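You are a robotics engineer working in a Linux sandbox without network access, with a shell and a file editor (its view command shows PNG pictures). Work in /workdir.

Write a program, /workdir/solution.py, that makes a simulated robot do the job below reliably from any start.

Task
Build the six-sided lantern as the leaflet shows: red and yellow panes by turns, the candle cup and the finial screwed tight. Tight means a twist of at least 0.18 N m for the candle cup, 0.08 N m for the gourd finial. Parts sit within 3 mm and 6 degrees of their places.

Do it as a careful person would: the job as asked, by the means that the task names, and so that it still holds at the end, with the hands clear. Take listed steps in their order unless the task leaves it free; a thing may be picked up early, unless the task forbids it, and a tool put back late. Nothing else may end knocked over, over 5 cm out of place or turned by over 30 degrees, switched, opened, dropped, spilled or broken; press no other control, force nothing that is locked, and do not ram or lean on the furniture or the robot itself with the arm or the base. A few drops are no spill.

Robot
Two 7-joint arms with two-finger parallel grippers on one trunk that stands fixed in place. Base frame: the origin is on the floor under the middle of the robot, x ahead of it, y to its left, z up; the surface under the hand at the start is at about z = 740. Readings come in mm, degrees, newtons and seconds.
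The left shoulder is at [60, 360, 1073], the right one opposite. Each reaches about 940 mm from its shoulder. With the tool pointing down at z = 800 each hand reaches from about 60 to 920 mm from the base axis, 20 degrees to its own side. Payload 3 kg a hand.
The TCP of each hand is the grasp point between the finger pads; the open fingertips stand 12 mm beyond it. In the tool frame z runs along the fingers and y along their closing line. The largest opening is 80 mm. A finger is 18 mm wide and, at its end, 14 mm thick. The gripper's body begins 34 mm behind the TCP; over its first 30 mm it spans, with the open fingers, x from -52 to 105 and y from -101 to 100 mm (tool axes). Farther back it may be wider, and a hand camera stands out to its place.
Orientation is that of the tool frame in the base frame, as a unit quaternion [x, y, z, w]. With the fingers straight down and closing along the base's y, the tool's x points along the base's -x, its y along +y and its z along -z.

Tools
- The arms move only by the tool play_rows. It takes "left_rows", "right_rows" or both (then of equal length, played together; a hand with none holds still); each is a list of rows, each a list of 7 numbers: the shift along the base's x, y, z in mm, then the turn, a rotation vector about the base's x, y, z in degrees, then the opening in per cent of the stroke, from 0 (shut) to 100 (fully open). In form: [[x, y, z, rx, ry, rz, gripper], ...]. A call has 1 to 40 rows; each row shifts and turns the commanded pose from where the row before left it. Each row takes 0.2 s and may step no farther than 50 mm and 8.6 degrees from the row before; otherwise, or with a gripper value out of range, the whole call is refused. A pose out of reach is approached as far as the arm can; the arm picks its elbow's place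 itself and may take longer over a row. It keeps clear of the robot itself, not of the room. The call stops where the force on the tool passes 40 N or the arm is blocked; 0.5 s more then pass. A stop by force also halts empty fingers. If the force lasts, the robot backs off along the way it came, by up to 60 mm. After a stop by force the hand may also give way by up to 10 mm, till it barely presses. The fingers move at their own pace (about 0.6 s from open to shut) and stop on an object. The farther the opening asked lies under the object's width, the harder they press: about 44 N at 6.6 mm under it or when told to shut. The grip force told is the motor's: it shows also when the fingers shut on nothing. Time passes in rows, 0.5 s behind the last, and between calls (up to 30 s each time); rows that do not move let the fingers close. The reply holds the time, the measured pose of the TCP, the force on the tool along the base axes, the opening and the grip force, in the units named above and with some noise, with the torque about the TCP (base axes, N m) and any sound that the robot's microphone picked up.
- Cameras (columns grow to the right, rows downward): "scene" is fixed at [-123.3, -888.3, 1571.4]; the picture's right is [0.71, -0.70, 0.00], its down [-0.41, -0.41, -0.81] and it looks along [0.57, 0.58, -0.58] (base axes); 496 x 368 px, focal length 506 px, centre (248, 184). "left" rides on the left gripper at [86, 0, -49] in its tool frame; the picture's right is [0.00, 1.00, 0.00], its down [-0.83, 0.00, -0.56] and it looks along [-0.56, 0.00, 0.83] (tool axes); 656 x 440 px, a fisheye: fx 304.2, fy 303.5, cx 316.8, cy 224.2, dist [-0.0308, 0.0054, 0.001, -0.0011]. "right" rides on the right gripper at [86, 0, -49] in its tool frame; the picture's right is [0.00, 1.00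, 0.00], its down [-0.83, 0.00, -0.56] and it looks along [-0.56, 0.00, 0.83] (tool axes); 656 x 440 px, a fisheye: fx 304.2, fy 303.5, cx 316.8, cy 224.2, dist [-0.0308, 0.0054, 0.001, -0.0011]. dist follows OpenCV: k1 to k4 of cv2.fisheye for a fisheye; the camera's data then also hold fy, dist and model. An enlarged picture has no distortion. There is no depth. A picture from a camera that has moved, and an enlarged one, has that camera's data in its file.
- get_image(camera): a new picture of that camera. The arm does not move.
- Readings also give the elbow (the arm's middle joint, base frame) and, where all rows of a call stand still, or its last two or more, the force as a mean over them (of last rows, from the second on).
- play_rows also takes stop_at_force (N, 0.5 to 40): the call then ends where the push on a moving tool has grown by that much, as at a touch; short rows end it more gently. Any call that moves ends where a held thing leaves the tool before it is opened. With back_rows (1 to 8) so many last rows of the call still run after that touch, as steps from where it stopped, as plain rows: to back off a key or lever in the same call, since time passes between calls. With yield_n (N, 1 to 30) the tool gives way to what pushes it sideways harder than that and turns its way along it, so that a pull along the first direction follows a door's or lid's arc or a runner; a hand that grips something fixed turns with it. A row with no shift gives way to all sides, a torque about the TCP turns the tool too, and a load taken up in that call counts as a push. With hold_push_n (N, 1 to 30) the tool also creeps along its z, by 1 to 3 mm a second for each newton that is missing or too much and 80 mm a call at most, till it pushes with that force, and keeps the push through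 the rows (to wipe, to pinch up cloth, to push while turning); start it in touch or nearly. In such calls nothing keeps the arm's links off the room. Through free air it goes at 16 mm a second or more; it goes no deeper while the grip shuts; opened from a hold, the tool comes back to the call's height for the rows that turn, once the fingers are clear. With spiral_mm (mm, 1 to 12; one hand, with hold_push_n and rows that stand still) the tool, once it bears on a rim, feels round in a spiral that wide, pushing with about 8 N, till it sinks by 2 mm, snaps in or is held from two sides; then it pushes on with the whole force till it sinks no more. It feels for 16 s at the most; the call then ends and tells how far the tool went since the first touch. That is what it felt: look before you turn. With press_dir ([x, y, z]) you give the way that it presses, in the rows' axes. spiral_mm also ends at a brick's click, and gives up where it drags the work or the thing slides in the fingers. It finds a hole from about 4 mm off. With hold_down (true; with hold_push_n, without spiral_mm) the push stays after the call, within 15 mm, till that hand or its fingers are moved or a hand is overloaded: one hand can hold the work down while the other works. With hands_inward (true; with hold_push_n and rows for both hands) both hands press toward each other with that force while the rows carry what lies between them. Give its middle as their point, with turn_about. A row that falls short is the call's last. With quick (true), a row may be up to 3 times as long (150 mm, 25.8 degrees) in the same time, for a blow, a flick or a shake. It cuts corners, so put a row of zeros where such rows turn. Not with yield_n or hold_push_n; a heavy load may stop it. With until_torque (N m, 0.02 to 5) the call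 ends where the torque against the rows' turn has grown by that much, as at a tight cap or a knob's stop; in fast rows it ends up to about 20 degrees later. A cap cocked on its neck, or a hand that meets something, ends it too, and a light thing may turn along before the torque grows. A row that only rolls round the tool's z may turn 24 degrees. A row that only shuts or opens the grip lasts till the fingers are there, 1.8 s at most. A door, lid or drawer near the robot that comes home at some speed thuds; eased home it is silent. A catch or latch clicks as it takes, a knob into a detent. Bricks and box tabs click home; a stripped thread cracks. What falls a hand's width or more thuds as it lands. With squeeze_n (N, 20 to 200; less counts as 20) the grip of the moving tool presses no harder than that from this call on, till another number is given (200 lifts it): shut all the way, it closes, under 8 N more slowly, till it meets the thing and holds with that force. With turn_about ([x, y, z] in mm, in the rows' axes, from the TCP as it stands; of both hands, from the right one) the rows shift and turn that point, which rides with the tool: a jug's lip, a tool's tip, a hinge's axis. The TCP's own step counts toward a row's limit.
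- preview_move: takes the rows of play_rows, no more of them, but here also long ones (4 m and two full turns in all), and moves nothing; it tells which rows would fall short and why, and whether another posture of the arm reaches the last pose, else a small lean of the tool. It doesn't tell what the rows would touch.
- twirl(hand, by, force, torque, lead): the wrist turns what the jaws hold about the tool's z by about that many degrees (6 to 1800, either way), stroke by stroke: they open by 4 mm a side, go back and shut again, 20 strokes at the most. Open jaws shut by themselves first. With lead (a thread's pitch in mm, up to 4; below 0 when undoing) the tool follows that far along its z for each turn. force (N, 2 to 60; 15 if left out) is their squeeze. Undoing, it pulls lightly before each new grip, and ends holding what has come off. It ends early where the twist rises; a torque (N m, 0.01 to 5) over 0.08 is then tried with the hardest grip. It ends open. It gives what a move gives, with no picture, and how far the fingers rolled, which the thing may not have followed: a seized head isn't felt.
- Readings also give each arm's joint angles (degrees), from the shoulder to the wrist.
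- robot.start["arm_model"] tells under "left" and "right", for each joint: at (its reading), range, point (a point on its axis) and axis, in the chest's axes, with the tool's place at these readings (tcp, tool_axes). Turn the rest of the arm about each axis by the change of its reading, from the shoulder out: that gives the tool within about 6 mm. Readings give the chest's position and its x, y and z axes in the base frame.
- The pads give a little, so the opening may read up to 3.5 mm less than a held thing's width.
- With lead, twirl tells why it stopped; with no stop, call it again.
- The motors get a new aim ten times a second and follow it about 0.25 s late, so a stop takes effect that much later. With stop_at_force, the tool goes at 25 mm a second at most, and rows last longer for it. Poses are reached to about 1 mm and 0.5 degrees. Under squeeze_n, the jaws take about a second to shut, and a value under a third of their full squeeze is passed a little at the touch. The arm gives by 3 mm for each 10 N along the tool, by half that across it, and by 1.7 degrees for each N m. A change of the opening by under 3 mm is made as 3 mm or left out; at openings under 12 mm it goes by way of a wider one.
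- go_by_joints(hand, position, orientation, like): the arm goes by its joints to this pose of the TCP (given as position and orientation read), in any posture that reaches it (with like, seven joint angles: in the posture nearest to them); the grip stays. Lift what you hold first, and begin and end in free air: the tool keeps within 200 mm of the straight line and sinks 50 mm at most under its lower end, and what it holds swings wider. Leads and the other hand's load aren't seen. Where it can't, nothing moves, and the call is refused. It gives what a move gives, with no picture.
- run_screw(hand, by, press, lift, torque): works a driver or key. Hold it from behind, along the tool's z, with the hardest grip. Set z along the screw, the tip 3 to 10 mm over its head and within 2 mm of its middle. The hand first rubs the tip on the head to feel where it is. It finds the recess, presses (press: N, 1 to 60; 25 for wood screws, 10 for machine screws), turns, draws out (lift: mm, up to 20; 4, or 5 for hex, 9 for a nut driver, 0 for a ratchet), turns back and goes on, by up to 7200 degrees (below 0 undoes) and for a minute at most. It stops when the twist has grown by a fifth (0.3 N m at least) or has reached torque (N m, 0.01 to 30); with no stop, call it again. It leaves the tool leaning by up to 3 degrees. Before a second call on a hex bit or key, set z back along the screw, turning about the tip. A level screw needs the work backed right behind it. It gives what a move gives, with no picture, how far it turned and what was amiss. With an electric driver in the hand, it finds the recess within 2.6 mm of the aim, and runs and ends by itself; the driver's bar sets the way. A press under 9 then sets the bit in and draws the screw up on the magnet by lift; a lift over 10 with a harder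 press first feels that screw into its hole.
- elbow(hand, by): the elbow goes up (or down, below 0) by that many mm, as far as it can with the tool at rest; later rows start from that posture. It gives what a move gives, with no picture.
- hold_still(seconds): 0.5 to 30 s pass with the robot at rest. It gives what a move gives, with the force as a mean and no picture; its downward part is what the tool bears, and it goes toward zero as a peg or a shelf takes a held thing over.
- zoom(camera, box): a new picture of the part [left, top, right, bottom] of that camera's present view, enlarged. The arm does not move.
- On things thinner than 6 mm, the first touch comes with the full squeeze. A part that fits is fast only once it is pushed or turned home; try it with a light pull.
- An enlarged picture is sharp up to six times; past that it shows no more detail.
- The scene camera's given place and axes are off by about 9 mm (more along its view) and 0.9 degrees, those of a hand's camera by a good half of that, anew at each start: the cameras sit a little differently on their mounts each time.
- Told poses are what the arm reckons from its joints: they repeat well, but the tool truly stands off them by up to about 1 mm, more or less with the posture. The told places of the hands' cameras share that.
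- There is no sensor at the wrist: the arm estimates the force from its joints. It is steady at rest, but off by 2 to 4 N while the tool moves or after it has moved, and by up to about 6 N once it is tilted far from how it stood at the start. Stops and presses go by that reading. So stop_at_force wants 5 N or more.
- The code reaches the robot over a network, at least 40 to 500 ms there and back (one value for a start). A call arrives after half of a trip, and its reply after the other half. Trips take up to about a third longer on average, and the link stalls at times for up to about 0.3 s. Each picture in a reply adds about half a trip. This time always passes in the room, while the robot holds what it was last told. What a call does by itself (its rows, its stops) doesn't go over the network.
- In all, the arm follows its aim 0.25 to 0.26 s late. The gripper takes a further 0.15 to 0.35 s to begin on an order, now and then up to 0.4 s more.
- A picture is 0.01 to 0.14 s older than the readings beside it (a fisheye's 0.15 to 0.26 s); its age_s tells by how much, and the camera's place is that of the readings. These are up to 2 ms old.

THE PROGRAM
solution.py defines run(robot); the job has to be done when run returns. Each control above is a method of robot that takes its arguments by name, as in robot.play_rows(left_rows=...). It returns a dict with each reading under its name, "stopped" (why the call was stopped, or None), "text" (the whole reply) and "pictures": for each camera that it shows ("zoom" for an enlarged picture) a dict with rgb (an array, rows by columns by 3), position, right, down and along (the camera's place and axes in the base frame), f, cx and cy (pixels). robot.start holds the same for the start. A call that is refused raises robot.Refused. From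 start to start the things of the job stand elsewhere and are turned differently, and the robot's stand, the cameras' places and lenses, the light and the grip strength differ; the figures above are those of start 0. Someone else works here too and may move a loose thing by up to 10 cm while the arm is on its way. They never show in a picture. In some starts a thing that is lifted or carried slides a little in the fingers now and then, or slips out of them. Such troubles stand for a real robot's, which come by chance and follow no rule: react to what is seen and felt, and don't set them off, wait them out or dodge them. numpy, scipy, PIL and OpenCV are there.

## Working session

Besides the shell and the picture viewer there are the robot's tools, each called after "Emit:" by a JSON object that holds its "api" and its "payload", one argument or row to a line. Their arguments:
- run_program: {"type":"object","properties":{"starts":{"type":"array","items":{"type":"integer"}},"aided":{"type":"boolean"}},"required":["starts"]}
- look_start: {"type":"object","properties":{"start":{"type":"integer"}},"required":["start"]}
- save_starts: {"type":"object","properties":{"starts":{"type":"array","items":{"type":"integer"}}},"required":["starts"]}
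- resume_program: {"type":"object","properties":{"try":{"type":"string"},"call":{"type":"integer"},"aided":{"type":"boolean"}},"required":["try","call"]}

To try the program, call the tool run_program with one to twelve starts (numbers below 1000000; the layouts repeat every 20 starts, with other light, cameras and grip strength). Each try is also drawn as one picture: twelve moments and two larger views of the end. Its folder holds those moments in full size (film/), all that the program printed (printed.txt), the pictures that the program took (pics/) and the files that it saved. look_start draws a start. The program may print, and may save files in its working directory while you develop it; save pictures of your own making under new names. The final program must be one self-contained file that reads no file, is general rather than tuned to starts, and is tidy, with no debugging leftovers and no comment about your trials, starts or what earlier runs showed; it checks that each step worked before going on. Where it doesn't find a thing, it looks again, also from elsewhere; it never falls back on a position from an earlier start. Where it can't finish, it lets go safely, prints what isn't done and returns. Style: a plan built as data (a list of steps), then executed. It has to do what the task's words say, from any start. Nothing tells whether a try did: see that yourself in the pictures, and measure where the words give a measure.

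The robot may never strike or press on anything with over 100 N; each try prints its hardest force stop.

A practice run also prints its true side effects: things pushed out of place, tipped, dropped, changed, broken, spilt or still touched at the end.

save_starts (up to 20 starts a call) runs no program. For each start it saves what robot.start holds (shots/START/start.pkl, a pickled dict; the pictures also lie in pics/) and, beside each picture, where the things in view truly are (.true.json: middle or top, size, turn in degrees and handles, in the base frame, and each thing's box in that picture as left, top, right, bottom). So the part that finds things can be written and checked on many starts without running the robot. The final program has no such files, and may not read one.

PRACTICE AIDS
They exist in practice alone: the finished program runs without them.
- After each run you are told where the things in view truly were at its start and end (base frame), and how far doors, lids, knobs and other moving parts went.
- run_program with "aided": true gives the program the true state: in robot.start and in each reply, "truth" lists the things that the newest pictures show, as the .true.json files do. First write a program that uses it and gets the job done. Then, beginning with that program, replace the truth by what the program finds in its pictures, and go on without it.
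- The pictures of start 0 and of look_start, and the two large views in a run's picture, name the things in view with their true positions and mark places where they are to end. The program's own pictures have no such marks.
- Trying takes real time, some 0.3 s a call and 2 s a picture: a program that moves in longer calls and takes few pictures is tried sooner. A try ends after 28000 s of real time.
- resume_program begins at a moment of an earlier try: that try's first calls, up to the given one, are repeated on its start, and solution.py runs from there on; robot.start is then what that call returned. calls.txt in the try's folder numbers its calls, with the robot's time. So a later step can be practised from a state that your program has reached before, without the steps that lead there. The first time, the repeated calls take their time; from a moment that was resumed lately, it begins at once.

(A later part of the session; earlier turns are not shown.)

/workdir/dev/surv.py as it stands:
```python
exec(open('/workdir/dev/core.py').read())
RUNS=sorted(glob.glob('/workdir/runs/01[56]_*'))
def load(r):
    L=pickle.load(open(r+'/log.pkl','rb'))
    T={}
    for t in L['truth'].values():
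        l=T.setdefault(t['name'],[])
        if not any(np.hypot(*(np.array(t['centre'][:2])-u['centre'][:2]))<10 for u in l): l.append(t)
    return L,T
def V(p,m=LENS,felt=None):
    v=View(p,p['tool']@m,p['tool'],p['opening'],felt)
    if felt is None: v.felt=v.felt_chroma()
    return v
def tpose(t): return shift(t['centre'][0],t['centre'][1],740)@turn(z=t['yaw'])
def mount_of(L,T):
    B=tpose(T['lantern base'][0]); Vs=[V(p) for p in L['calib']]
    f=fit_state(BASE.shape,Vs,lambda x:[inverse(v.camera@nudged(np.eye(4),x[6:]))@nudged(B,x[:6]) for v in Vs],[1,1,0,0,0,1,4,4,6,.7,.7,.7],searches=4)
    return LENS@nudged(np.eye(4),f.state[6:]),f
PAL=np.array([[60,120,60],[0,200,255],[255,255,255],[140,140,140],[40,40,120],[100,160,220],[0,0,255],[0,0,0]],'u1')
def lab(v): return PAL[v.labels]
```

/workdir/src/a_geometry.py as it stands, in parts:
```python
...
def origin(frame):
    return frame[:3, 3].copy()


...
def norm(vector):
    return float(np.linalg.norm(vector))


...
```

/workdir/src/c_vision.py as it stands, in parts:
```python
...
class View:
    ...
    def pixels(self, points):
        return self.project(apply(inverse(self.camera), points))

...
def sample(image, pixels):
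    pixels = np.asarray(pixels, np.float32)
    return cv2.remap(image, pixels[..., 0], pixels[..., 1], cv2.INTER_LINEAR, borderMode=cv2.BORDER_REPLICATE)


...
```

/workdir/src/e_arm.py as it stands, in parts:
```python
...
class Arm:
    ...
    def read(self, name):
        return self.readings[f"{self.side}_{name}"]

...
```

View /tmp/m.png

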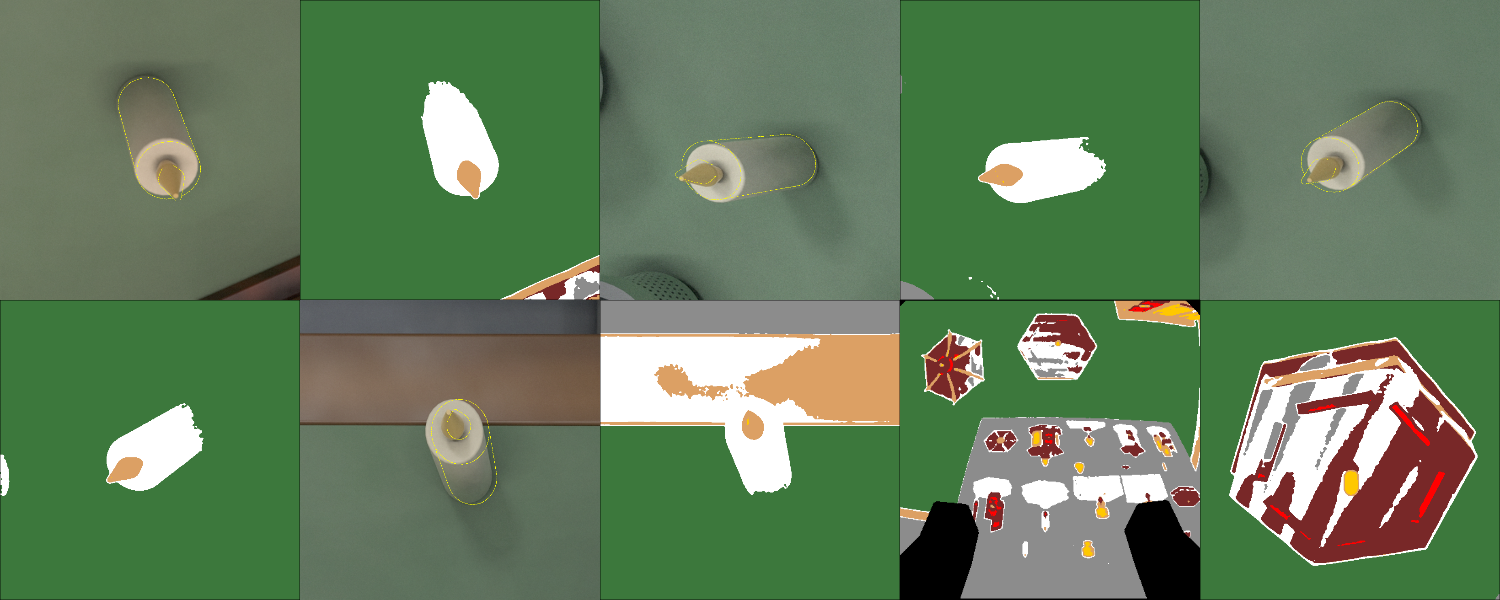

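```bash
cd /workdir; cat > /tmp/v.py <<'EOF'
exec(open('/workdir/dev/surv.py').read())
# profile across the near rim from a camera beyond it (x large) and one over/behind it
for r in [RUNS[0],RUNS[8],RUNS[11]]:
    L,T=load(r); m,_=mount_of(L,T); Vs=[V(p,m) for p in L['wide']]
    print(r)
    for i,y in ((1,-110),(3,-110)):
        v=Vs[i]; xs=np.arange(380,560,.5); P=np.array([[[x,y+d,740] for x in xs] for d in range(-10,11,2)],float)
        c=sample(v.rgb,v.pixels(P)).mean(0); g=np.linalg.norm(np.gradient(c,axis=0),axis=1); pk=[(xs[k],round(float(g[k]),1)) for k in range(1,len(xs)-1) if g[k]>g[k-1] and g[k]>=g[k+1] and g[k]>1.2]
        print('  eye',origin(v.camera).round(0),pk)
EOF
python3 /tmp/v.py
```

```text
/workdir/runs/015_start11
  eye [ 633.  -62. 1152.] [(np.float64(488.0), 1.7), (np.float64(520.0), 2.4), (np.float64(523.0), 3.9)]
  eye [ 383. -172. 1152.] [(np.float64(479.5), 4.0), (np.float64(487.0), 7.9), (np.float64(518.0), 2.6), (np.float64(521.0), 3.0)]
/workdir/runs/016_start45
  eye [ 638.  -58. 1147.] [(np.float64(471.5), 4.8), (np.float64(474.5), 7.6), (np.float64(509.0), 1.3), (np.float64(514.5), 2.9), (np.float64(524.0), 3.4), (np.float64(527.0), 1.2), (np.float64(530.5), 1.3), (np.float64(537.5), 1.6), (np.float64(540.5), 1.3), (np.float64(542.0), 1.6), (np.float64(546.5), 1.5), (np.float64(549.5), 2.3), (np.float64(551.5), 1.8), (np.float64(557.0), 1.4)]
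  eye [ 388. -168. 1147.] [(np.float64(435.5), 7.3), (np.float64(439.5), 15.1), (np.float64(448.0), 1.4), (np.float64(472.0), 12.8), (np.float64(474.5), 11.3), (np.float64(516.5), 2.0), (np.float64(521.0), 3.2), (np.float64(528.5), 2.3), (np.float64(533.0), 2.3), (np.float64(539.0), 2.2), (np.float64(540.5), 1.9), (np.float64(550.0), 1.8), (np.float64(556.0), 1.4)]
/workdir/runs/016_start79
  eye [ 635.  -62. 1155.] [(np.float64(455.5), 1.4)]
  eye [ 386. -171. 1155.] [(np.float64(387.0), 2.8), (np.float64(389.5), 4.5), (np.float64(421.5), 4.6), (np.float64(423.5), 4.7), (np.float64(463.0), 2.3), (np.float64(468.5), 3.1), (np.float64(470.0), 2.2), (np.float64(473.0), 2.5), (np.float64(477.0), 1.2)]
```

```bash
cd /workdir; ls -la . src dev runs; wc -l src/*.py dev/*.py; cat src/a_geometry.py
```

```text
.:
total 64
drwxr-xr-x  8 agent agent  4096 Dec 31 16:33 .
drwxr-xr-x 22 root  root   4096 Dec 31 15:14 ..
drwxr-xr-x  2 agent agent  4096 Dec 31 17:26 dev
drwxr-xr-x  2 agent agent  4096 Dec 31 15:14 pics
drwxr-xr-x 27 agent agent  4096 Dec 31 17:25 runs
drwxr-xr-x 22 agent agent  4096 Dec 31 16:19 shots
-rw-r--r--  1 agent agent 31236 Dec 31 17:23 solution.py
drwxr-xr-x  2 agent agent  4096 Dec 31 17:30 src
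drwxr-xr-x  3 agent agent  4096 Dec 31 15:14 start0

dev:
total 36
drwxr-xr-x 2 agent agent 4096 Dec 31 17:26 .
drwxr-xr-x 8 agent agent 4096 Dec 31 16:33 ..
-rw-r--r-- 1 agent agent 3437 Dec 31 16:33 core.py
-rw-r--r-- 1 agent agent 1962 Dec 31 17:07 exp_common.py
-rw-r--r-- 1 agent agent 3453 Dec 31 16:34 lib0.py
-rw-r--r-- 1 agent agent 1300 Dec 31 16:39 meas.py
-rw-r--r-- 1 agent agent  808 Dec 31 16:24 mont.py
-rw-r--r-- 1 agent agent 2826 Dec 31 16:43 param_models.py
-rw-r--r-- 1 agent agent  995 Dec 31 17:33 surv.py

runs:
total 108
drwxr-xr-x 27 agent agent 4096 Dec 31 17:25 .
drwxr-xr-x  8 agent agent 4096 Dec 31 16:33 ..
drwxr-xr-x  4 agent agent 4096 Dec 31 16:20 002_start10
drwxr-xr-x  4 agent agent 4096 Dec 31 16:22 003_start10
drwxr-xr-x  4 agent agent 4096 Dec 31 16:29 004_start10
drwxr-xr-x  4 agent agent 4096 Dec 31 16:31 005_start12
drwxr-xr-x  4 agent agent 4096 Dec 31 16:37 006_start18
drwxr-xr-x  4 agent agent 4096 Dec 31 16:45 007_start18
drwxr-xr-x  4 agent agent 4096 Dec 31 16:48 008_start18
drwxr-xr-x  4 agent agent 4096 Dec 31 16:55 009_start38
drwxr-xr-x  4 agent agent 4096 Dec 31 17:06 010_start38
drwxr-xr-x  4 agent agent 4096 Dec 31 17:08 011_start38
drwxr-xr-x  4 agent agent 4096 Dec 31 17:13 012_start38
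drwxr-xr-x  4 agent agent 4096 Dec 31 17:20 013_start38
drwxr-xr-x  4 agent agent 4096 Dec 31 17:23 014_start38
drwxr-xr-x  4 agent agent 4096 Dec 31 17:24 015_start11
drwxr-xr-x  4 agent agent 4096 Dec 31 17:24 015_start20
drwxr-xr-x  4 agent agent 4096 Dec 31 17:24 015_start3
drwxr-xr-x  4 agent agent 4096 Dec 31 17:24 015_start44
drwxr-xr-x  4 agent agent 4096 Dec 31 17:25 016_start22
drwxr-xr-x  4 agent agent 4096 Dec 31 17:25 016_start28
drwxr-xr-x  4 agent agent 4096 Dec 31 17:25 016_start33
drwxr-xr-x  4 agent agent 4096 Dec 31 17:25 016_start36
drwxr-xr-x  4 agent agent 4096 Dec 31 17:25 016_start45
drwxr-xr-x  4 agent agent 4096 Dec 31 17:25 016_start54
drwxr-xr-x  4 agent agent 4096 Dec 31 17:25 016_start66
drwxr-xr-x  4 agent agent 4096 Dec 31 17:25 016_start79

src:
total 60
drwxr-xr-x 2 agent agent  4096 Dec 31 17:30 .
drwxr-xr-x 8 agent agent  4096 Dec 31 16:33 ..
-rw-r--r-- 1 agent agent  7170 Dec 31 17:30 a_geometry.py
-rw-r--r-- 1 agent agent  6088 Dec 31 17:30 b_models.py
-rw-r--r-- 1 agent agent 12391 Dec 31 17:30 c_vision.py
-rw-r--r-- 1 agent agent 10458 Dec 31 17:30 d_search.py
-rw-r--r-- 1 agent agent  6246 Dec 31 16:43 e_arm.py
  203 src/a_geometry.py
  126 src/b_models.py
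  255 src/c_vision.py
  195 src/d_search.py
  134 src/e_arm.py
   51 dev/core.py
   31 dev/exp_common.py
   61 dev/lib0.py
   20 dev/meas.py
   11 dev/mont.py
   38 dev/param_models.py
   20 dev/surv.py
 1145 total
"""Builds the six-sided table lantern with two arms.

Every part has a measured model. The models are fitted to the edges in the hand
cameras' pictures, both on the table and in the fingers, and the arm is steered
by the difference between the held part and its place. Units: mm, degrees, N.
"""
import itertools
from dataclasses import dataclass, field
from functools import cached_property

import cv2
import numpy as np
from scipy import ndimage
from scipy.spatial import ConvexHull
from scipy.spatial.transform import Rotation

HANDS = ("left", "right")
TABLE = 740.0
UP = np.array([0.0, 0.0, 1.0])
RANDOM = np.random.default_rng(0)


class Trouble(Exception):
    """A step did not work as it should."""


# ------------------------------------------------------------------ frames

def shift(x=0.0, y=0.0, z=0.0):
    frame = np.eye(4)
    frame[:3, 3] = x, y, z
    return frame


def turn(x=0.0, y=0.0, z=0.0):
    """The frame turned by a rotation vector in degrees."""
    frame = np.eye(4)
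    frame[:3, :3] = cv2.Rodrigues(np.radians([x, y, z], dtype=float))[0]
    return frame


def inverse(frame):
    return np.linalg.inv(frame)


def apply(frame, points):
    return np.asarray(points, float) @ frame[:3, :3].T + frame[:3, 3]


def origin(frame):
    return frame[:3, 3].copy()


def placed(frame, point):
    frame = frame.copy()
    frame[:3, 3] = point
    return frame


def nudged(frame, step):
    """The frame shifted along and turned about the outer axes, at its own origin."""
    return placed(turn(*step[3:6]) @ frame, origin(frame) + step[:3])


def difference(start, goal):
    """The step that nudges one frame onto another."""
    spin = Rotation.from_matrix(goal[:3, :3] @ start[:3, :3].T).as_rotvec(degrees=True)
    return np.r_[origin(goal) - origin(start), spin]


def norm(vector):
    return float(np.linalg.norm(vector))


def unit(vector):
    return vector / np.maximum(np.linalg.norm(vector, axis=-1, keepdims=True), 1e-9)


def wrap(angle, period=360.0):
    return (angle + period / 2) % period - period / 2


def bearing(vector):
    return float(np.degrees(np.arctan2(vector[1], vector[0])))


def tilt(frame):
    """The angle between the frame's z and the vertical."""
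    return float(np.degrees(np.arccos(np.clip(frame[2, 2], -1, 1))))


def aligning(axis, goal):
    """The least turn that brings one direction onto another."""
    normal = np.cross(axis, goal)
    angle = np.degrees(np.arctan2(norm(normal), axis @ goal))
    return turn(*(unit(normal) * angle)) if norm(normal) > 1e-9 else turn(x=angle)


def tool_pose(point, yaw, pitch=0.0, roll=0.0):
    """Fingers down; at yaw 0 the camera is on the robot's side, and pitch raises it."""
    return shift(*point) @ turn(z=yaw) @ turn(y=pitch) @ turn(x=roll) @ turn(y=180)


def tool_yaw(tool):
    return wrap(bearing(tool[:3, 1]) - 90)


# ------------------------------------------------------------------ shapes

@dataclass
class Shape:
    """A mesh. Each edge names two corners, the two faces at it, and whether it shows as a crease."""
    corners: np.ndarray
    faces: np.ndarray
    normals: np.ndarray
    edges: np.ndarray

    def __add__(self, other):
        corners, faces = len(self.corners), len(self.faces)
        return Shape(np.vstack([self.corners, other.corners]),
                     np.vstack([self.faces, other.faces + corners]),
                     np.vstack([self.normals, other.normals]),
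                     np.vstack([self.edges, other.edges + [corners, corners, faces, faces, 0]]))

    def moved(self, frame):
        return Shape(apply(frame, self.corners), self.faces, self.normals @ frame[:3, :3].T, self.edges)

    def plain(self):
        """The same body, hiding what lies behind it but with no edges to look for."""
        return Shape(self.corners, self.faces, self.normals, self.edges[:0])

    def dots(self, spacing):
        """Points all over the surface, at most this far apart."""
        a, b, c = (self.corners[self.faces[:, k]] for k in range(3))
        steps = np.ceil(np.linalg.norm([b - a, c - b, a - c], axis=2).max(0) / spacing).clip(1).astype(int)
        points = []
        for n in np.unique(steps):
            shares = np.array([(i, j, n - i - j) for i in range(n + 1) for j in range(n + 1 - i)]) / n
            points.append((shares @ np.stack([a, b, c], 1)[steps == n]).reshape(-1, 3))
        points = np.vstack(points)
        return points[np.unique(np.floor(points / spacing * 2), axis=0, return_index=True)[1]]


def joined(shapes):
    shapes = list(shapes)
    return sum(shapes[1:], shapes[0])


def loft(rings, creases=(), ribs=False):
    """The skin over rings of points that run anticlockwise and climb on the outside."""
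    rings = np.asarray(rings, float)
    count, sides = rings.shape[:2]
    ring, side = np.divmod(np.arange((count - 1) * sides), sides)
    a, b = ring * sides + side, ring * sides + (side + 1) % sides
    c, d = b + sides, a + sides
    corners = rings.reshape(-1, 3)
    normals = unit(np.cross(corners[c] - corners[a], corners[d] - corners[b]))
    before = ring * sides + (side - 1) % sides
    along = np.c_[a, d, a, before, ribs & ((normals * normals[before]).sum(1) < 0.6)]
    around = np.c_[a, b, a, a - sides, np.isin(ring, creases)][ring > 0]
    return Shape(corners, np.vstack([np.c_[a, b, c], np.c_[a, c, d]]),
                 np.vstack([normals, normals]), np.vstack([along, around]))


def lathe(profile, creases=(), sides=40, ribs=False):
    """A turned body from (radius, height) pairs; with few sides the radius is that of the flats."""
    angle = np.arange(sides) * 2 * np.pi / sides
    scale = 1 / np.cos(np.pi / sides) if sides < 12 else 1.0
    return loft([np.c_[r * scale * np.cos(angle), r * scale * np.sin(angle), np.full(sides, z)]
                 for r, z in profile], creases, ribs)


def slab(*levels, creases=(), ribs=False):
    """A body through rectangles, each given as (x0, x1, y0, y1, z) from the lowest up."""
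    rings = [np.array([[x0, y0, z], [x1, y0, z], [x1, y1, z], [x0, y1, z]], float)
             for x0, x1, y0, y1, z in levels]
    ends = [np.tile(ring.mean(0), (4, 1)) for ring in (rings[0], rings[-1])]
    return loft([ends[0], *rings, ends[1]], creases, ribs)


def box(x0, x1, y0, y1, z0, z1):
    return slab((x0, x1, y0, y1, z0), (x0, x1, y0, y1, z1), creases=(1, 2), ribs=True)


def outline(points, normal):
    """A closed line drawn on a face."""
    index = np.arange(len(points))
    return Shape(np.array(points, float), np.zeros((1, 3), int), np.array([normal], float),
                 np.c_[index, np.roll(index, -1), 0 * index, 0 * index, 0 * index + 1])


def tube(path, radius, sides=10):
    """A wire along a path of (x, z) pairs."""
    path = np.array([[x, 0, z] for x, z in path], float)
    across = np.array([0.0, 1.0, 0.0])
    angle = (np.arange(sides) * 2 * np.pi / sides)[:, None]
    return loft([point + radius * (np.cos(angle) * across + np.sin(angle) * np.cross(way, across))
                 for point, way in zip(path, unit(np.gradient(path, axis=0)))])


def sixfold(shape, phase=0.0):
    return joined(shape.moved(turn(z=phase + 60 * k)) for k in range(6))
```

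```bash
cd /workdir; cat src/b_models.py
```

```text
# ------------------------------------------------------------------ the parts and the hand

DECK = 32.0
SLOT_RADIUS = 47.6
TONGUE = 14.0
PANE_HEIGHT = 119.0


def base_shape():
    near, far = SLOT_RADIUS - 3.3, SLOT_RADIUS + 3.3
    slot = outline([(-20.3, near, DECK), (20.3, near, DECK), (20.3, far, DECK), (-20.3, far, DECK)], UP)
    body = lathe([(0, 0), (65.8, 0), (65.8, 6), (56, 12), (56, 19), (62.35, 19), (62.35, DECK), (0, DECK)], (6,), 6)
    return body + sixfold(slot) + lathe([(3.9, DECK), (3.9, 45), (3, 46), (0, 46)], sides=20)


def roof_shape():
    body = lathe([(0, 9), (51.3, 9), (51.3, 6), (54.5, 0), (58.8, 0), (58.8, 9), (65.8, 9), (65.8, 13),
                  (48, 16), (30, 23.7), (12, 38), (0, 38)], (4, 7), 6)
    knob = lathe([(0, 36), (15, 36), (15, 51.3), (14.3, 52), (2.9, 52), (2.9, 63.3), (2.3, 64), (0, 64)], sides=32)
    rib = tube([(16.4, 36.7), (35, 23.9), (55, 16.4), (74, 13.9), (77.6, 16.8), (80.7, 22.2)], 1.6)
    return body + knob + sixfold(rib)


def pane_shape():
    window = outline([(-20.2, -3, 20.5), (20.2, -3, 20.5), (20.2, -3, 112.7), (-20.2, -3, 112.7)], (0, -1, 0))
    tongue = slab((-19, 19, -2, 2, 0), (-20, 20, -3, 3, 1.3), (-20, 20, -3, 3, TONGUE))
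    frame = slab((-25, 25, -3, 3, TONGUE), (-25, 25, -3, 3, PANE_HEIGHT - 0.7),
                 (-24.3, 24.3, -2.4, 2.4, PANE_HEIGHT), creases=(3,), ribs=True)
    return tongue + frame + window + window.moved(turn(z=180))


def finger_shapes(opening):
    """The tips and shanks of both fingers, with a little to spare."""
    inner = opening / 2
    tip = box(-10, 10, inner - 0.5, inner + 15, -7, 12.5)
    shank = slab((-13, 13, inner + 4, inner + 27, -36), (-10, 10, inner - 0.5, inner + 15, -7))
    return [shape.moved(turn(z=side)).plain() for shape in (tip, shank) for side in (0, 180)]


def hand_boxes(opening):
    """The hand as boxes in the tool frame, each a low and a high corner: the fingers come first."""
    inner = opening / 2
    return np.array([
        [(-9, inner, -7), (9, inner + 14.5, 12)], [(-9, -inner - 14.5, -7), (9, -inner, 12)],
        [(-11, inner, -18), (11, inner + 21, -7)], [(-11, -inner - 21, -18), (11, -inner, -7)],
        [(-12, inner, -34), (12, inner + 27, -18)], [(-12, -inner - 27, -34), (12, -inner, -18)],
        [(-26, -101, -48), (26, 101, -34)], [(-33, -103, -105), (33, 103, -48)],
        [(-52, -45, -105), (-26, 45, -39)], [(26, -28, -125), (98, 28, -42)], [(98, -28, -125), (112, 28, -60)],
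        [(-55, -55, -275), (55, 55, -105)]], float)


@dataclass(eq=False)
class Kind:
    """A sort of thing, with its z up as it is mounted.

    It is held across its width at the grip height, and lying on its side at the flank height.
    It looks the same after a turn by its symmetry (0: any turn), and rights itself from a lean.
    """
    name: str
    shape: Shape
    tints: tuple
    grip: float = 0.0
    flank: float = 0.0
    width: float = 0.0
    symmetry: float = 0.0
    lean: float = 0.0

    def __post_init__(self):
        self.bounds = np.array([self.shape.corners.min(0), self.shape.corners.max(0)])
        self.middle, self.height = self.bounds.mean(0), self.bounds[1, 2]
        self.radius = float(np.linalg.norm(self.shape.corners - self.middle, axis=1).max())
        self.dots = self.shape.dots(np.clip(self.radius / 18, 3.5, 9))
        self.hull = self.shape.corners[ConvexHull(self.shape.corners).vertices]


BASE = Kind("base", base_shape(), ("rosewood",), symmetry=60)
HOLDER = Kind("holder", box(-102, 102, -50, 50, 0, 20), ("beech",), symmetry=180)
LEAFLET = Kind("leaflet", slab((-210, 210, -96.5, 96.5, 0), (-210, 210, -1, 1, 265), ribs=True),
               ("cream", "grey", "brass", "rosewood", "red"), symmetry=180)
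ROOF = Kind("roof", roof_shape(), ("rosewood",), grip=51.5, width=30, symmetry=60, lean=10)
RED = Kind("red pane", pane_shape(), ("red",), grip=112, flank=105, width=6, symmetry=180)
YELLOW = Kind("yellow pane", pane_shape(), ("brass",), grip=112, flank=105, width=6, symmetry=180)
PAN = Kind("drip pan", lathe([(4.5, 2), (4.5, 0), (20, 0), (26, 5), (26, 12), (24.6, 12), (24.6, 5.3), (19, 2),
                              (4.5, 2), (4.5, 0)], (1, 3, 4, 5, 6, 8)),
           ("brass",), grip=14, flank=8, width=52, lean=30)
CUP = Kind("candle cup", lathe([(0, 12), (4.3, 12), (4.3, 0), (11, 0), (11, 3), (8, 6), (8, 11), (14.5, 16),
                                (14.5, 34), (12.6, 34), (11.25, 33), (11.25, 18), (0, 18)], (2, 3, 4, 7, 8, 10)),
           ("brass",), grip=26.5, flank=25, width=29, lean=14)
CANDLE = Kind("candle", lathe([(0, 0), (10, 0), (10.9, 1), (10.9, 52), (2.4, 52), (4.4, 57.7), (1, 70), (0, 70)],
                              (3,)), ("cream",), grip=44, flank=44, width=22, lean=7)
FINIAL = Kind("finial", lathe([(0, 9), (3.3, 9), (3.3, 0), (11, 0), (13.5, 3), (13.5, 14), (11, 18), (6, 21),
                               (8.5, 25), (8.5, 29), (0.05, 38), (0, 38)], (2, 3)),
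              ("brass",), grip=15, flank=10, width=27, lean=22)
PANES = (RED, YELLOW)

HOLDER_SLOTS = [shift(x, y, 6) for y in (-33, 33) for x in (-72, 0, 72)]
HOLDER_LEAN = turn(x=-6)
LENS = np.array([[0, -0.8269, -0.5624, 86], [1, 0, 0, 0], [0, -0.5624, 0.8269, -48.6], [0, 0, 0, 1]])

# Colours as the logarithms of red and blue over green, less those of the felt.
TINTS = {"felt": (0, 0), "brass": (0.47, -0.58), "cream": (0.29, 0.05), "grey": (0.22, 0.22),
         "rosewood": (0.76, 0.06), "beech": (0.48, -0.16), "red": (1.3, -0.2)}


@dataclass(eq=False)
class Thing:
    """A thing on the table. Its pose is None while it is missing, and counts from its host if it has one."""
    kind: Kind
    local: np.ndarray = None
    host: "Thing" = None

    @property
    def pose(self):
        return self.host.pose @ self.local if self.host else self.local

    def put(self, pose, host=None):
        self.local, self.host = inverse(host.pose) @ pose if host else pose, host

    @property
    def middle(self):
        return apply(self.pose, self.kind.middle)

    @property
    def hull(self):
        return apply(self.pose, self.kind.hull)
```

```bash
cd /workdir; cat src/c_vision.py
```

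```text
# ------------------------------------------------------------------ pictures

class View:
    """A picture from a hand's camera, with the frame of that camera in the base frame."""

    def __init__(self, picture, camera=None, tool=None, opening=0.0, felt=None):
        self.rgb = picture["rgb"].astype(np.float32)
        self.soft = cv2.GaussianBlur(self.rgb, (0, 0), 0.8)
        self.size = np.array(self.rgb.shape[1::-1])
        self.focal = np.array([picture["f"], picture.get("fy", picture["f"])])
        self.centre = np.array([picture["cx"], picture["cy"]])
        self.dist = picture.get("dist") if picture.get("model") == "fisheye" else None
        self.camera, self.tool, self.opening, self.felt = camera, tool, opening, felt

    def bend(self, angle):
        return angle * (1 + sum(k * angle ** (2 * i + 2) for i, k in enumerate(self.dist)))

    def project(self, points):
        """The pixels of points given in the camera's frame."""
        flat, depth = points[..., :2], points[..., 2:]
        if self.dist is None:
            return flat / np.maximum(depth, 1.0) * self.focal + self.centre
        radius = np.maximum(np.linalg.norm(flat, axis=-1, keepdims=True), 1e-9)
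        return flat / radius * self.bend(np.minimum(np.arctan2(radius, depth), 1.5)) * self.focal + self.centre

    def pixels(self, points):
        return self.project(apply(inverse(self.camera), points))

    def inside(self, pixels, margin=2.0):
        good = ((pixels >= margin) & (pixels <= self.size - 1 - margin)).all(-1)
        if self.dist is not None:
            good &= np.linalg.norm((pixels - self.centre) / self.focal, axis=-1) < 1.0
        return good

    def rays(self, pixels):
        """The base-frame directions in which pixels look."""
        flat = (np.asarray(pixels, float) - self.centre) / self.focal
        if self.dist is None:
            depth = np.ones_like(flat[..., :1])
        else:
            angle = radius = np.linalg.norm(flat, axis=-1, keepdims=True)
            for _ in range(4):
                angle = angle + radius - self.bend(angle)
            flat, depth = unit(flat) * np.sin(angle), np.cos(angle)
        return unit(np.concatenate([flat, depth], -1)) @ self.camera[:3, :3].T

    def on_level(self, pixels, height):
        rays, eye = self.rays(pixels), origin(self.camera)
        return eye + rays * (height - eye[2]) / np.minimum(rays[..., 2:], -0.05)

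    def hand(self):
        """The fingers in the base frame."""
        return joined(finger_shapes(self.opening)).moved(self.tool)

    def silhouette(self, points, margin=0):
        """The pixels covered by the convex hull of these points."""
        mask = np.zeros(self.rgb.shape[:2], np.uint8)
        points = apply(inverse(self.camera), points)
        if (points[:, 2] > 5).sum() > 2:
            corners = np.clip(self.project(points[points[:, 2] > 5]), -3000, 3000)
            line = cv2.convexHull(np.rint(corners).astype(np.int32))
            cv2.fillConvexPoly(mask, line, 1)
            cv2.polylines(mask, [line], True, 1, 2 * margin + 1)
        return mask > 0

    @cached_property
    def open_pixels(self):
        """The pixels that show the room rather than the fingers or the lens's rim."""
        pixels = np.dstack(np.meshgrid(*map(np.arange, self.size)))
        fingers = [self.silhouette(apply(self.tool, shape.corners), 3) for shape in finger_shapes(self.opening)]
        return self.inside(pixels, 1) & ~np.any(fingers, 0)

    @cached_property
    def chroma(self):
        soft = cv2.GaussianBlur(self.rgb, (0, 0), 2.0 if self.dist is None else 0.8) + 4
        return np.log(soft[..., [0, 2]] / soft[..., 1:2])

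    def felt_chroma(self):
        """The colour in which this camera shows the felt, if it shows enough of it."""
        green = (self.chroma.max(2) < -0.04) & (self.chroma.sum(2) < -0.25) & (self.soft[..., 1] > 30)
        return np.median(self.chroma[green], 0) if green.mean() > 0.03 else self.felt

    @cached_property
    def labels(self):
        """Each pixel's nearest tint; the felt's counts only where it is close."""
        distance = np.stack([np.linalg.norm(self.chroma - self.felt - tint, axis=2) for tint in TINTS.values()])
        distance[0] = np.where(distance[0] < 0.115, 0, 9)
        return np.where(self.open_pixels, distance.argmin(0), -1)

    def tinted(self, *tints):
        return np.isin(self.labels, [list(TINTS).index(tint) for tint in tints])


def sample(image, pixels):
    pixels = np.asarray(pixels, np.float32)
    return cv2.remap(image, pixels[..., 0], pixels[..., 1], cv2.INTER_LINEAR, borderMode=cv2.BORDER_REPLICATE)


def hidden(points, shape, slack=0.01):
    """Which points lie behind the shape, both in the camera's frame."""
    a, b, c = (shape.corners[shape.faces[:, k]] for k in range(3))
    normals = np.cross(b - a, c - a)
    offsets = (normals * a).sum(1)
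    front = offsets < -1e-6
    a, b, c, normals, offsets = a[front], b[front], c[front], normals[front], offsets[front]
    hit = points @ normals.T * (1 - slack) < offsets
    for first, second in ((a, b), (b, c), (c, a)):
        hit &= points @ np.cross(first, second).T <= 0
    return hit.any(1)


def visible_marks(view, shape, frame, others, count):
    """Evenly spread points on the edges that show: their edges' corners and their shares of the way."""
    body = shape.moved(frame)
    first, second, left, right, crease = shape.edges.T
    facing = [(body.normals[face] * body.corners[first]).sum(1) < 0 for face in (left, right)]
    shows = (facing[0] != facing[1]) | ((crease > 0) & facing[0])
    ends = shape.edges[shows, :2]
    rays = unit(body.corners[ends])
    length = np.linalg.norm(rays[:, 1] - rays[:, 0], axis=1)
    total = np.r_[0, np.cumsum(length)]
    way = (np.arange(count) + 0.5) / count * total[-1]
    which = np.minimum(np.searchsorted(total, way) - 1, len(ends) - 1)
    share = ((way - total[which]) / np.maximum(length[which], 1e-9))[:, None]
    ends = ends[which]
    points = body.corners[ends[:, 0]] * (1 - share) + body.corners[ends[:, 1]] * share
    keep = view.inside(view.project(points), 4) & (points[:, 2] > 15)
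    keep[keep] = ~hidden(points[keep], body + others.moved(inverse(view.camera)))
    return ends[keep], share[keep]


def edge_strength(view, pixels, normals, offsets):
    """How strongly the colour changes across each mark, at each offset along its normal."""
    line = pixels[:, None] + normals[:, None] * offsets[:, :, None]
    sideways = normals[:, None, ::-1] * [1, -1]
    colour = sum(sample(view.soft, line + k * sideways) for k in (-2.0, 0.0, 2.0)) / 3
    slope = np.linalg.norm(np.gradient(colour, axis=1), axis=2)
    return slope * view.inside(line), colour.mean(2)


class Marks:
    """The edge marks of a shape in several views, and what the pictures hold across them."""

    def __init__(self, shape, views, others, place, state, free, count):
        self.parts, self.views = [], views
        trials = [state] + [state + 0.01 * np.eye(len(state))[k] for k in free]
        for index, frames in enumerate(zip(*map(place, trials))):
            view = views[index]
            ends, share = visible_marks(view, shape, frames[0], others[index], count)
            start, end = shape.corners[ends[:, 0]], shape.corners[ends[:, 1]]
            points = start + (end - start) * share
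            pixels = [view.project(apply(frame, points)) for frame in frames]
            along = unit(view.project(apply(frames[0], points + 0.05 * unit(end - start))) - pixels[0])
            normals = along[:, ::-1] * [1, -1]
            slopes = np.stack([((p - pixels[0]) * normals).sum(1) / 0.01 for p in pixels[1:]], 1)
            self.parts.append((pixels[0], normals, slopes))
        self.slopes = np.vstack([part[2] for part in self.parts])

    def scan(self, reach):
        """Reads the pictures up to reach pixels to both sides of every mark."""
        self.reach = reach
        offsets = np.arange(-reach, reach + 1.0)
        read = [edge_strength(view, pixels, normals, np.tile(offsets, (len(pixels), 1)))
                for view, (pixels, normals, _) in zip(self.views, self.parts) if len(pixels)]
        slope, level = (np.vstack(column) for column in zip(*read))
        before, after = np.roll(slope, 1, 1), np.roll(slope, -1, 1)
        peak = (slope > before) & (slope >= after)
        peak[:, [0, -1]] = False
        contrast = slope / (level + 25)
        self.worth = peak * np.clip((contrast - 0.02) / 0.07, 0, 1)
        self.where = offsets + peak * 0.5 * (after - before) / np.maximum(2 * slope - before - after, 1e-6)

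    def search(self, mean, spread, tries=1200):
        """The step that puts most marks on edges, by ever narrower random trials."""
        rows = np.arange(len(self.slopes))
        distance = np.abs(np.arange(-self.reach, self.reach + 1))
        best = np.zeros(len(mean))
        seeds = mean + RANDOM.standard_normal((tries * 2, len(mean))) * spread
        for narrow in (0.2, 0.1, 0.05):
            width = max(1.0, self.reach * narrow * 0.5)
            bell = -0.5 * (distance[distance <= 3 * width] / width) ** 2
            table = np.exp(ndimage.grey_dilation(np.log(self.worth + 1e-3), structure=bell[None]))
            table[:, [0, -1]] = 0
            seeds[0] = best
            column = np.clip(np.rint(seeds @ self.slopes.T).astype(int) + self.reach, 0, 2 * self.reach)
            score = table[rows, column].mean(1) - 0.002 * (((seeds - mean) / spread) ** 2).sum(1)
            elite = seeds[np.argsort(-score)[:30]]
            best = elite[0]
            seeds = elite[RANDOM.integers(30, size=tries)]
            seeds = seeds + RANDOM.standard_normal(seeds.shape) * spread * narrow
        return best

    def settle(self, step, mean, spread, widths):
        """Robust least squares from a step on; returns it with each mark's weight."""
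        rows = np.arange(len(self.slopes))
        for width in widths:
            miss = self.where - (self.slopes @ step)[:, None]
            likely = self.worth * np.exp(-0.5 * (miss / width) ** 2)
            column = likely.argmax(1)
            weight, self.found = likely[rows, column], self.where[rows, column]
            weighted = self.slopes.T * weight / (2 * width ** 2)
            self.certainty = weighted @ self.slopes + np.diag(spread ** -2.0)
            step = np.linalg.solve(self.certainty, weighted @ self.found + mean / spread ** 2)
        return step, weight


@dataclass
class Fit:
    state: np.ndarray
    support: float
    marks: int
    pose: np.ndarray = None


def fit_state(shape, views, place, spread, others=None, count=350, searches=2):
    """Fits the numbers that place(numbers) turns into the shape's frame in each camera's frame."""
    spread = np.array(spread, float)
    free = np.flatnonzero(spread)
    others = [view.hand() + others if others else view.hand() for view in views]
    state, support, total = np.zeros(len(spread)), 0.0, 0
    for stage in range(searches + 2):
        marks = Marks(shape, views, others, place, state, free, count)
        total = len(marks.slopes)
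        if total < 12:
            return Fit(state, 0.0, total)
        step = np.zeros(len(free))
        if stage < searches:
            wide = spread[free] * 0.4 ** stage
            doubt = np.percentile(np.linalg.norm(marks.slopes * wide, axis=1), 80)
            marks.scan(int(np.clip(2.5 * doubt, 6, 90)))
            step = marks.search(step, wide)
            widths = np.geomspace(max(2.5, marks.reach / 15), 1.5, 6)
        else:
            marks.scan(8)
            widths = (2.5, 2.0, 1.5, 1.2, 1.2, 1.2)
        step, weight = marks.settle(step, -state[free], spread[free], widths)
        state[free] += step
        support = float(weight.mean())
    return Fit(state, support, total)


def fit_pose(shape, views, pose, spread, others=None, axes=None, **options):
    """Fits a shape's base-frame pose; spread is the doubt in shift and turn along the given axes."""
    axes = np.eye(3) if axes is None else axes[:3, :3]
    cameras = [inverse(view.camera) for view in views]

    def moved(state):
        return nudged(pose, np.r_[axes @ state[:3], axes @ state[3:]])

    fit = fit_state(shape, views, lambda state: [camera @ moved(state) for camera in cameras],
                    spread, others, **options)
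    fit.pose = moved(fit.state)
    return fit
```

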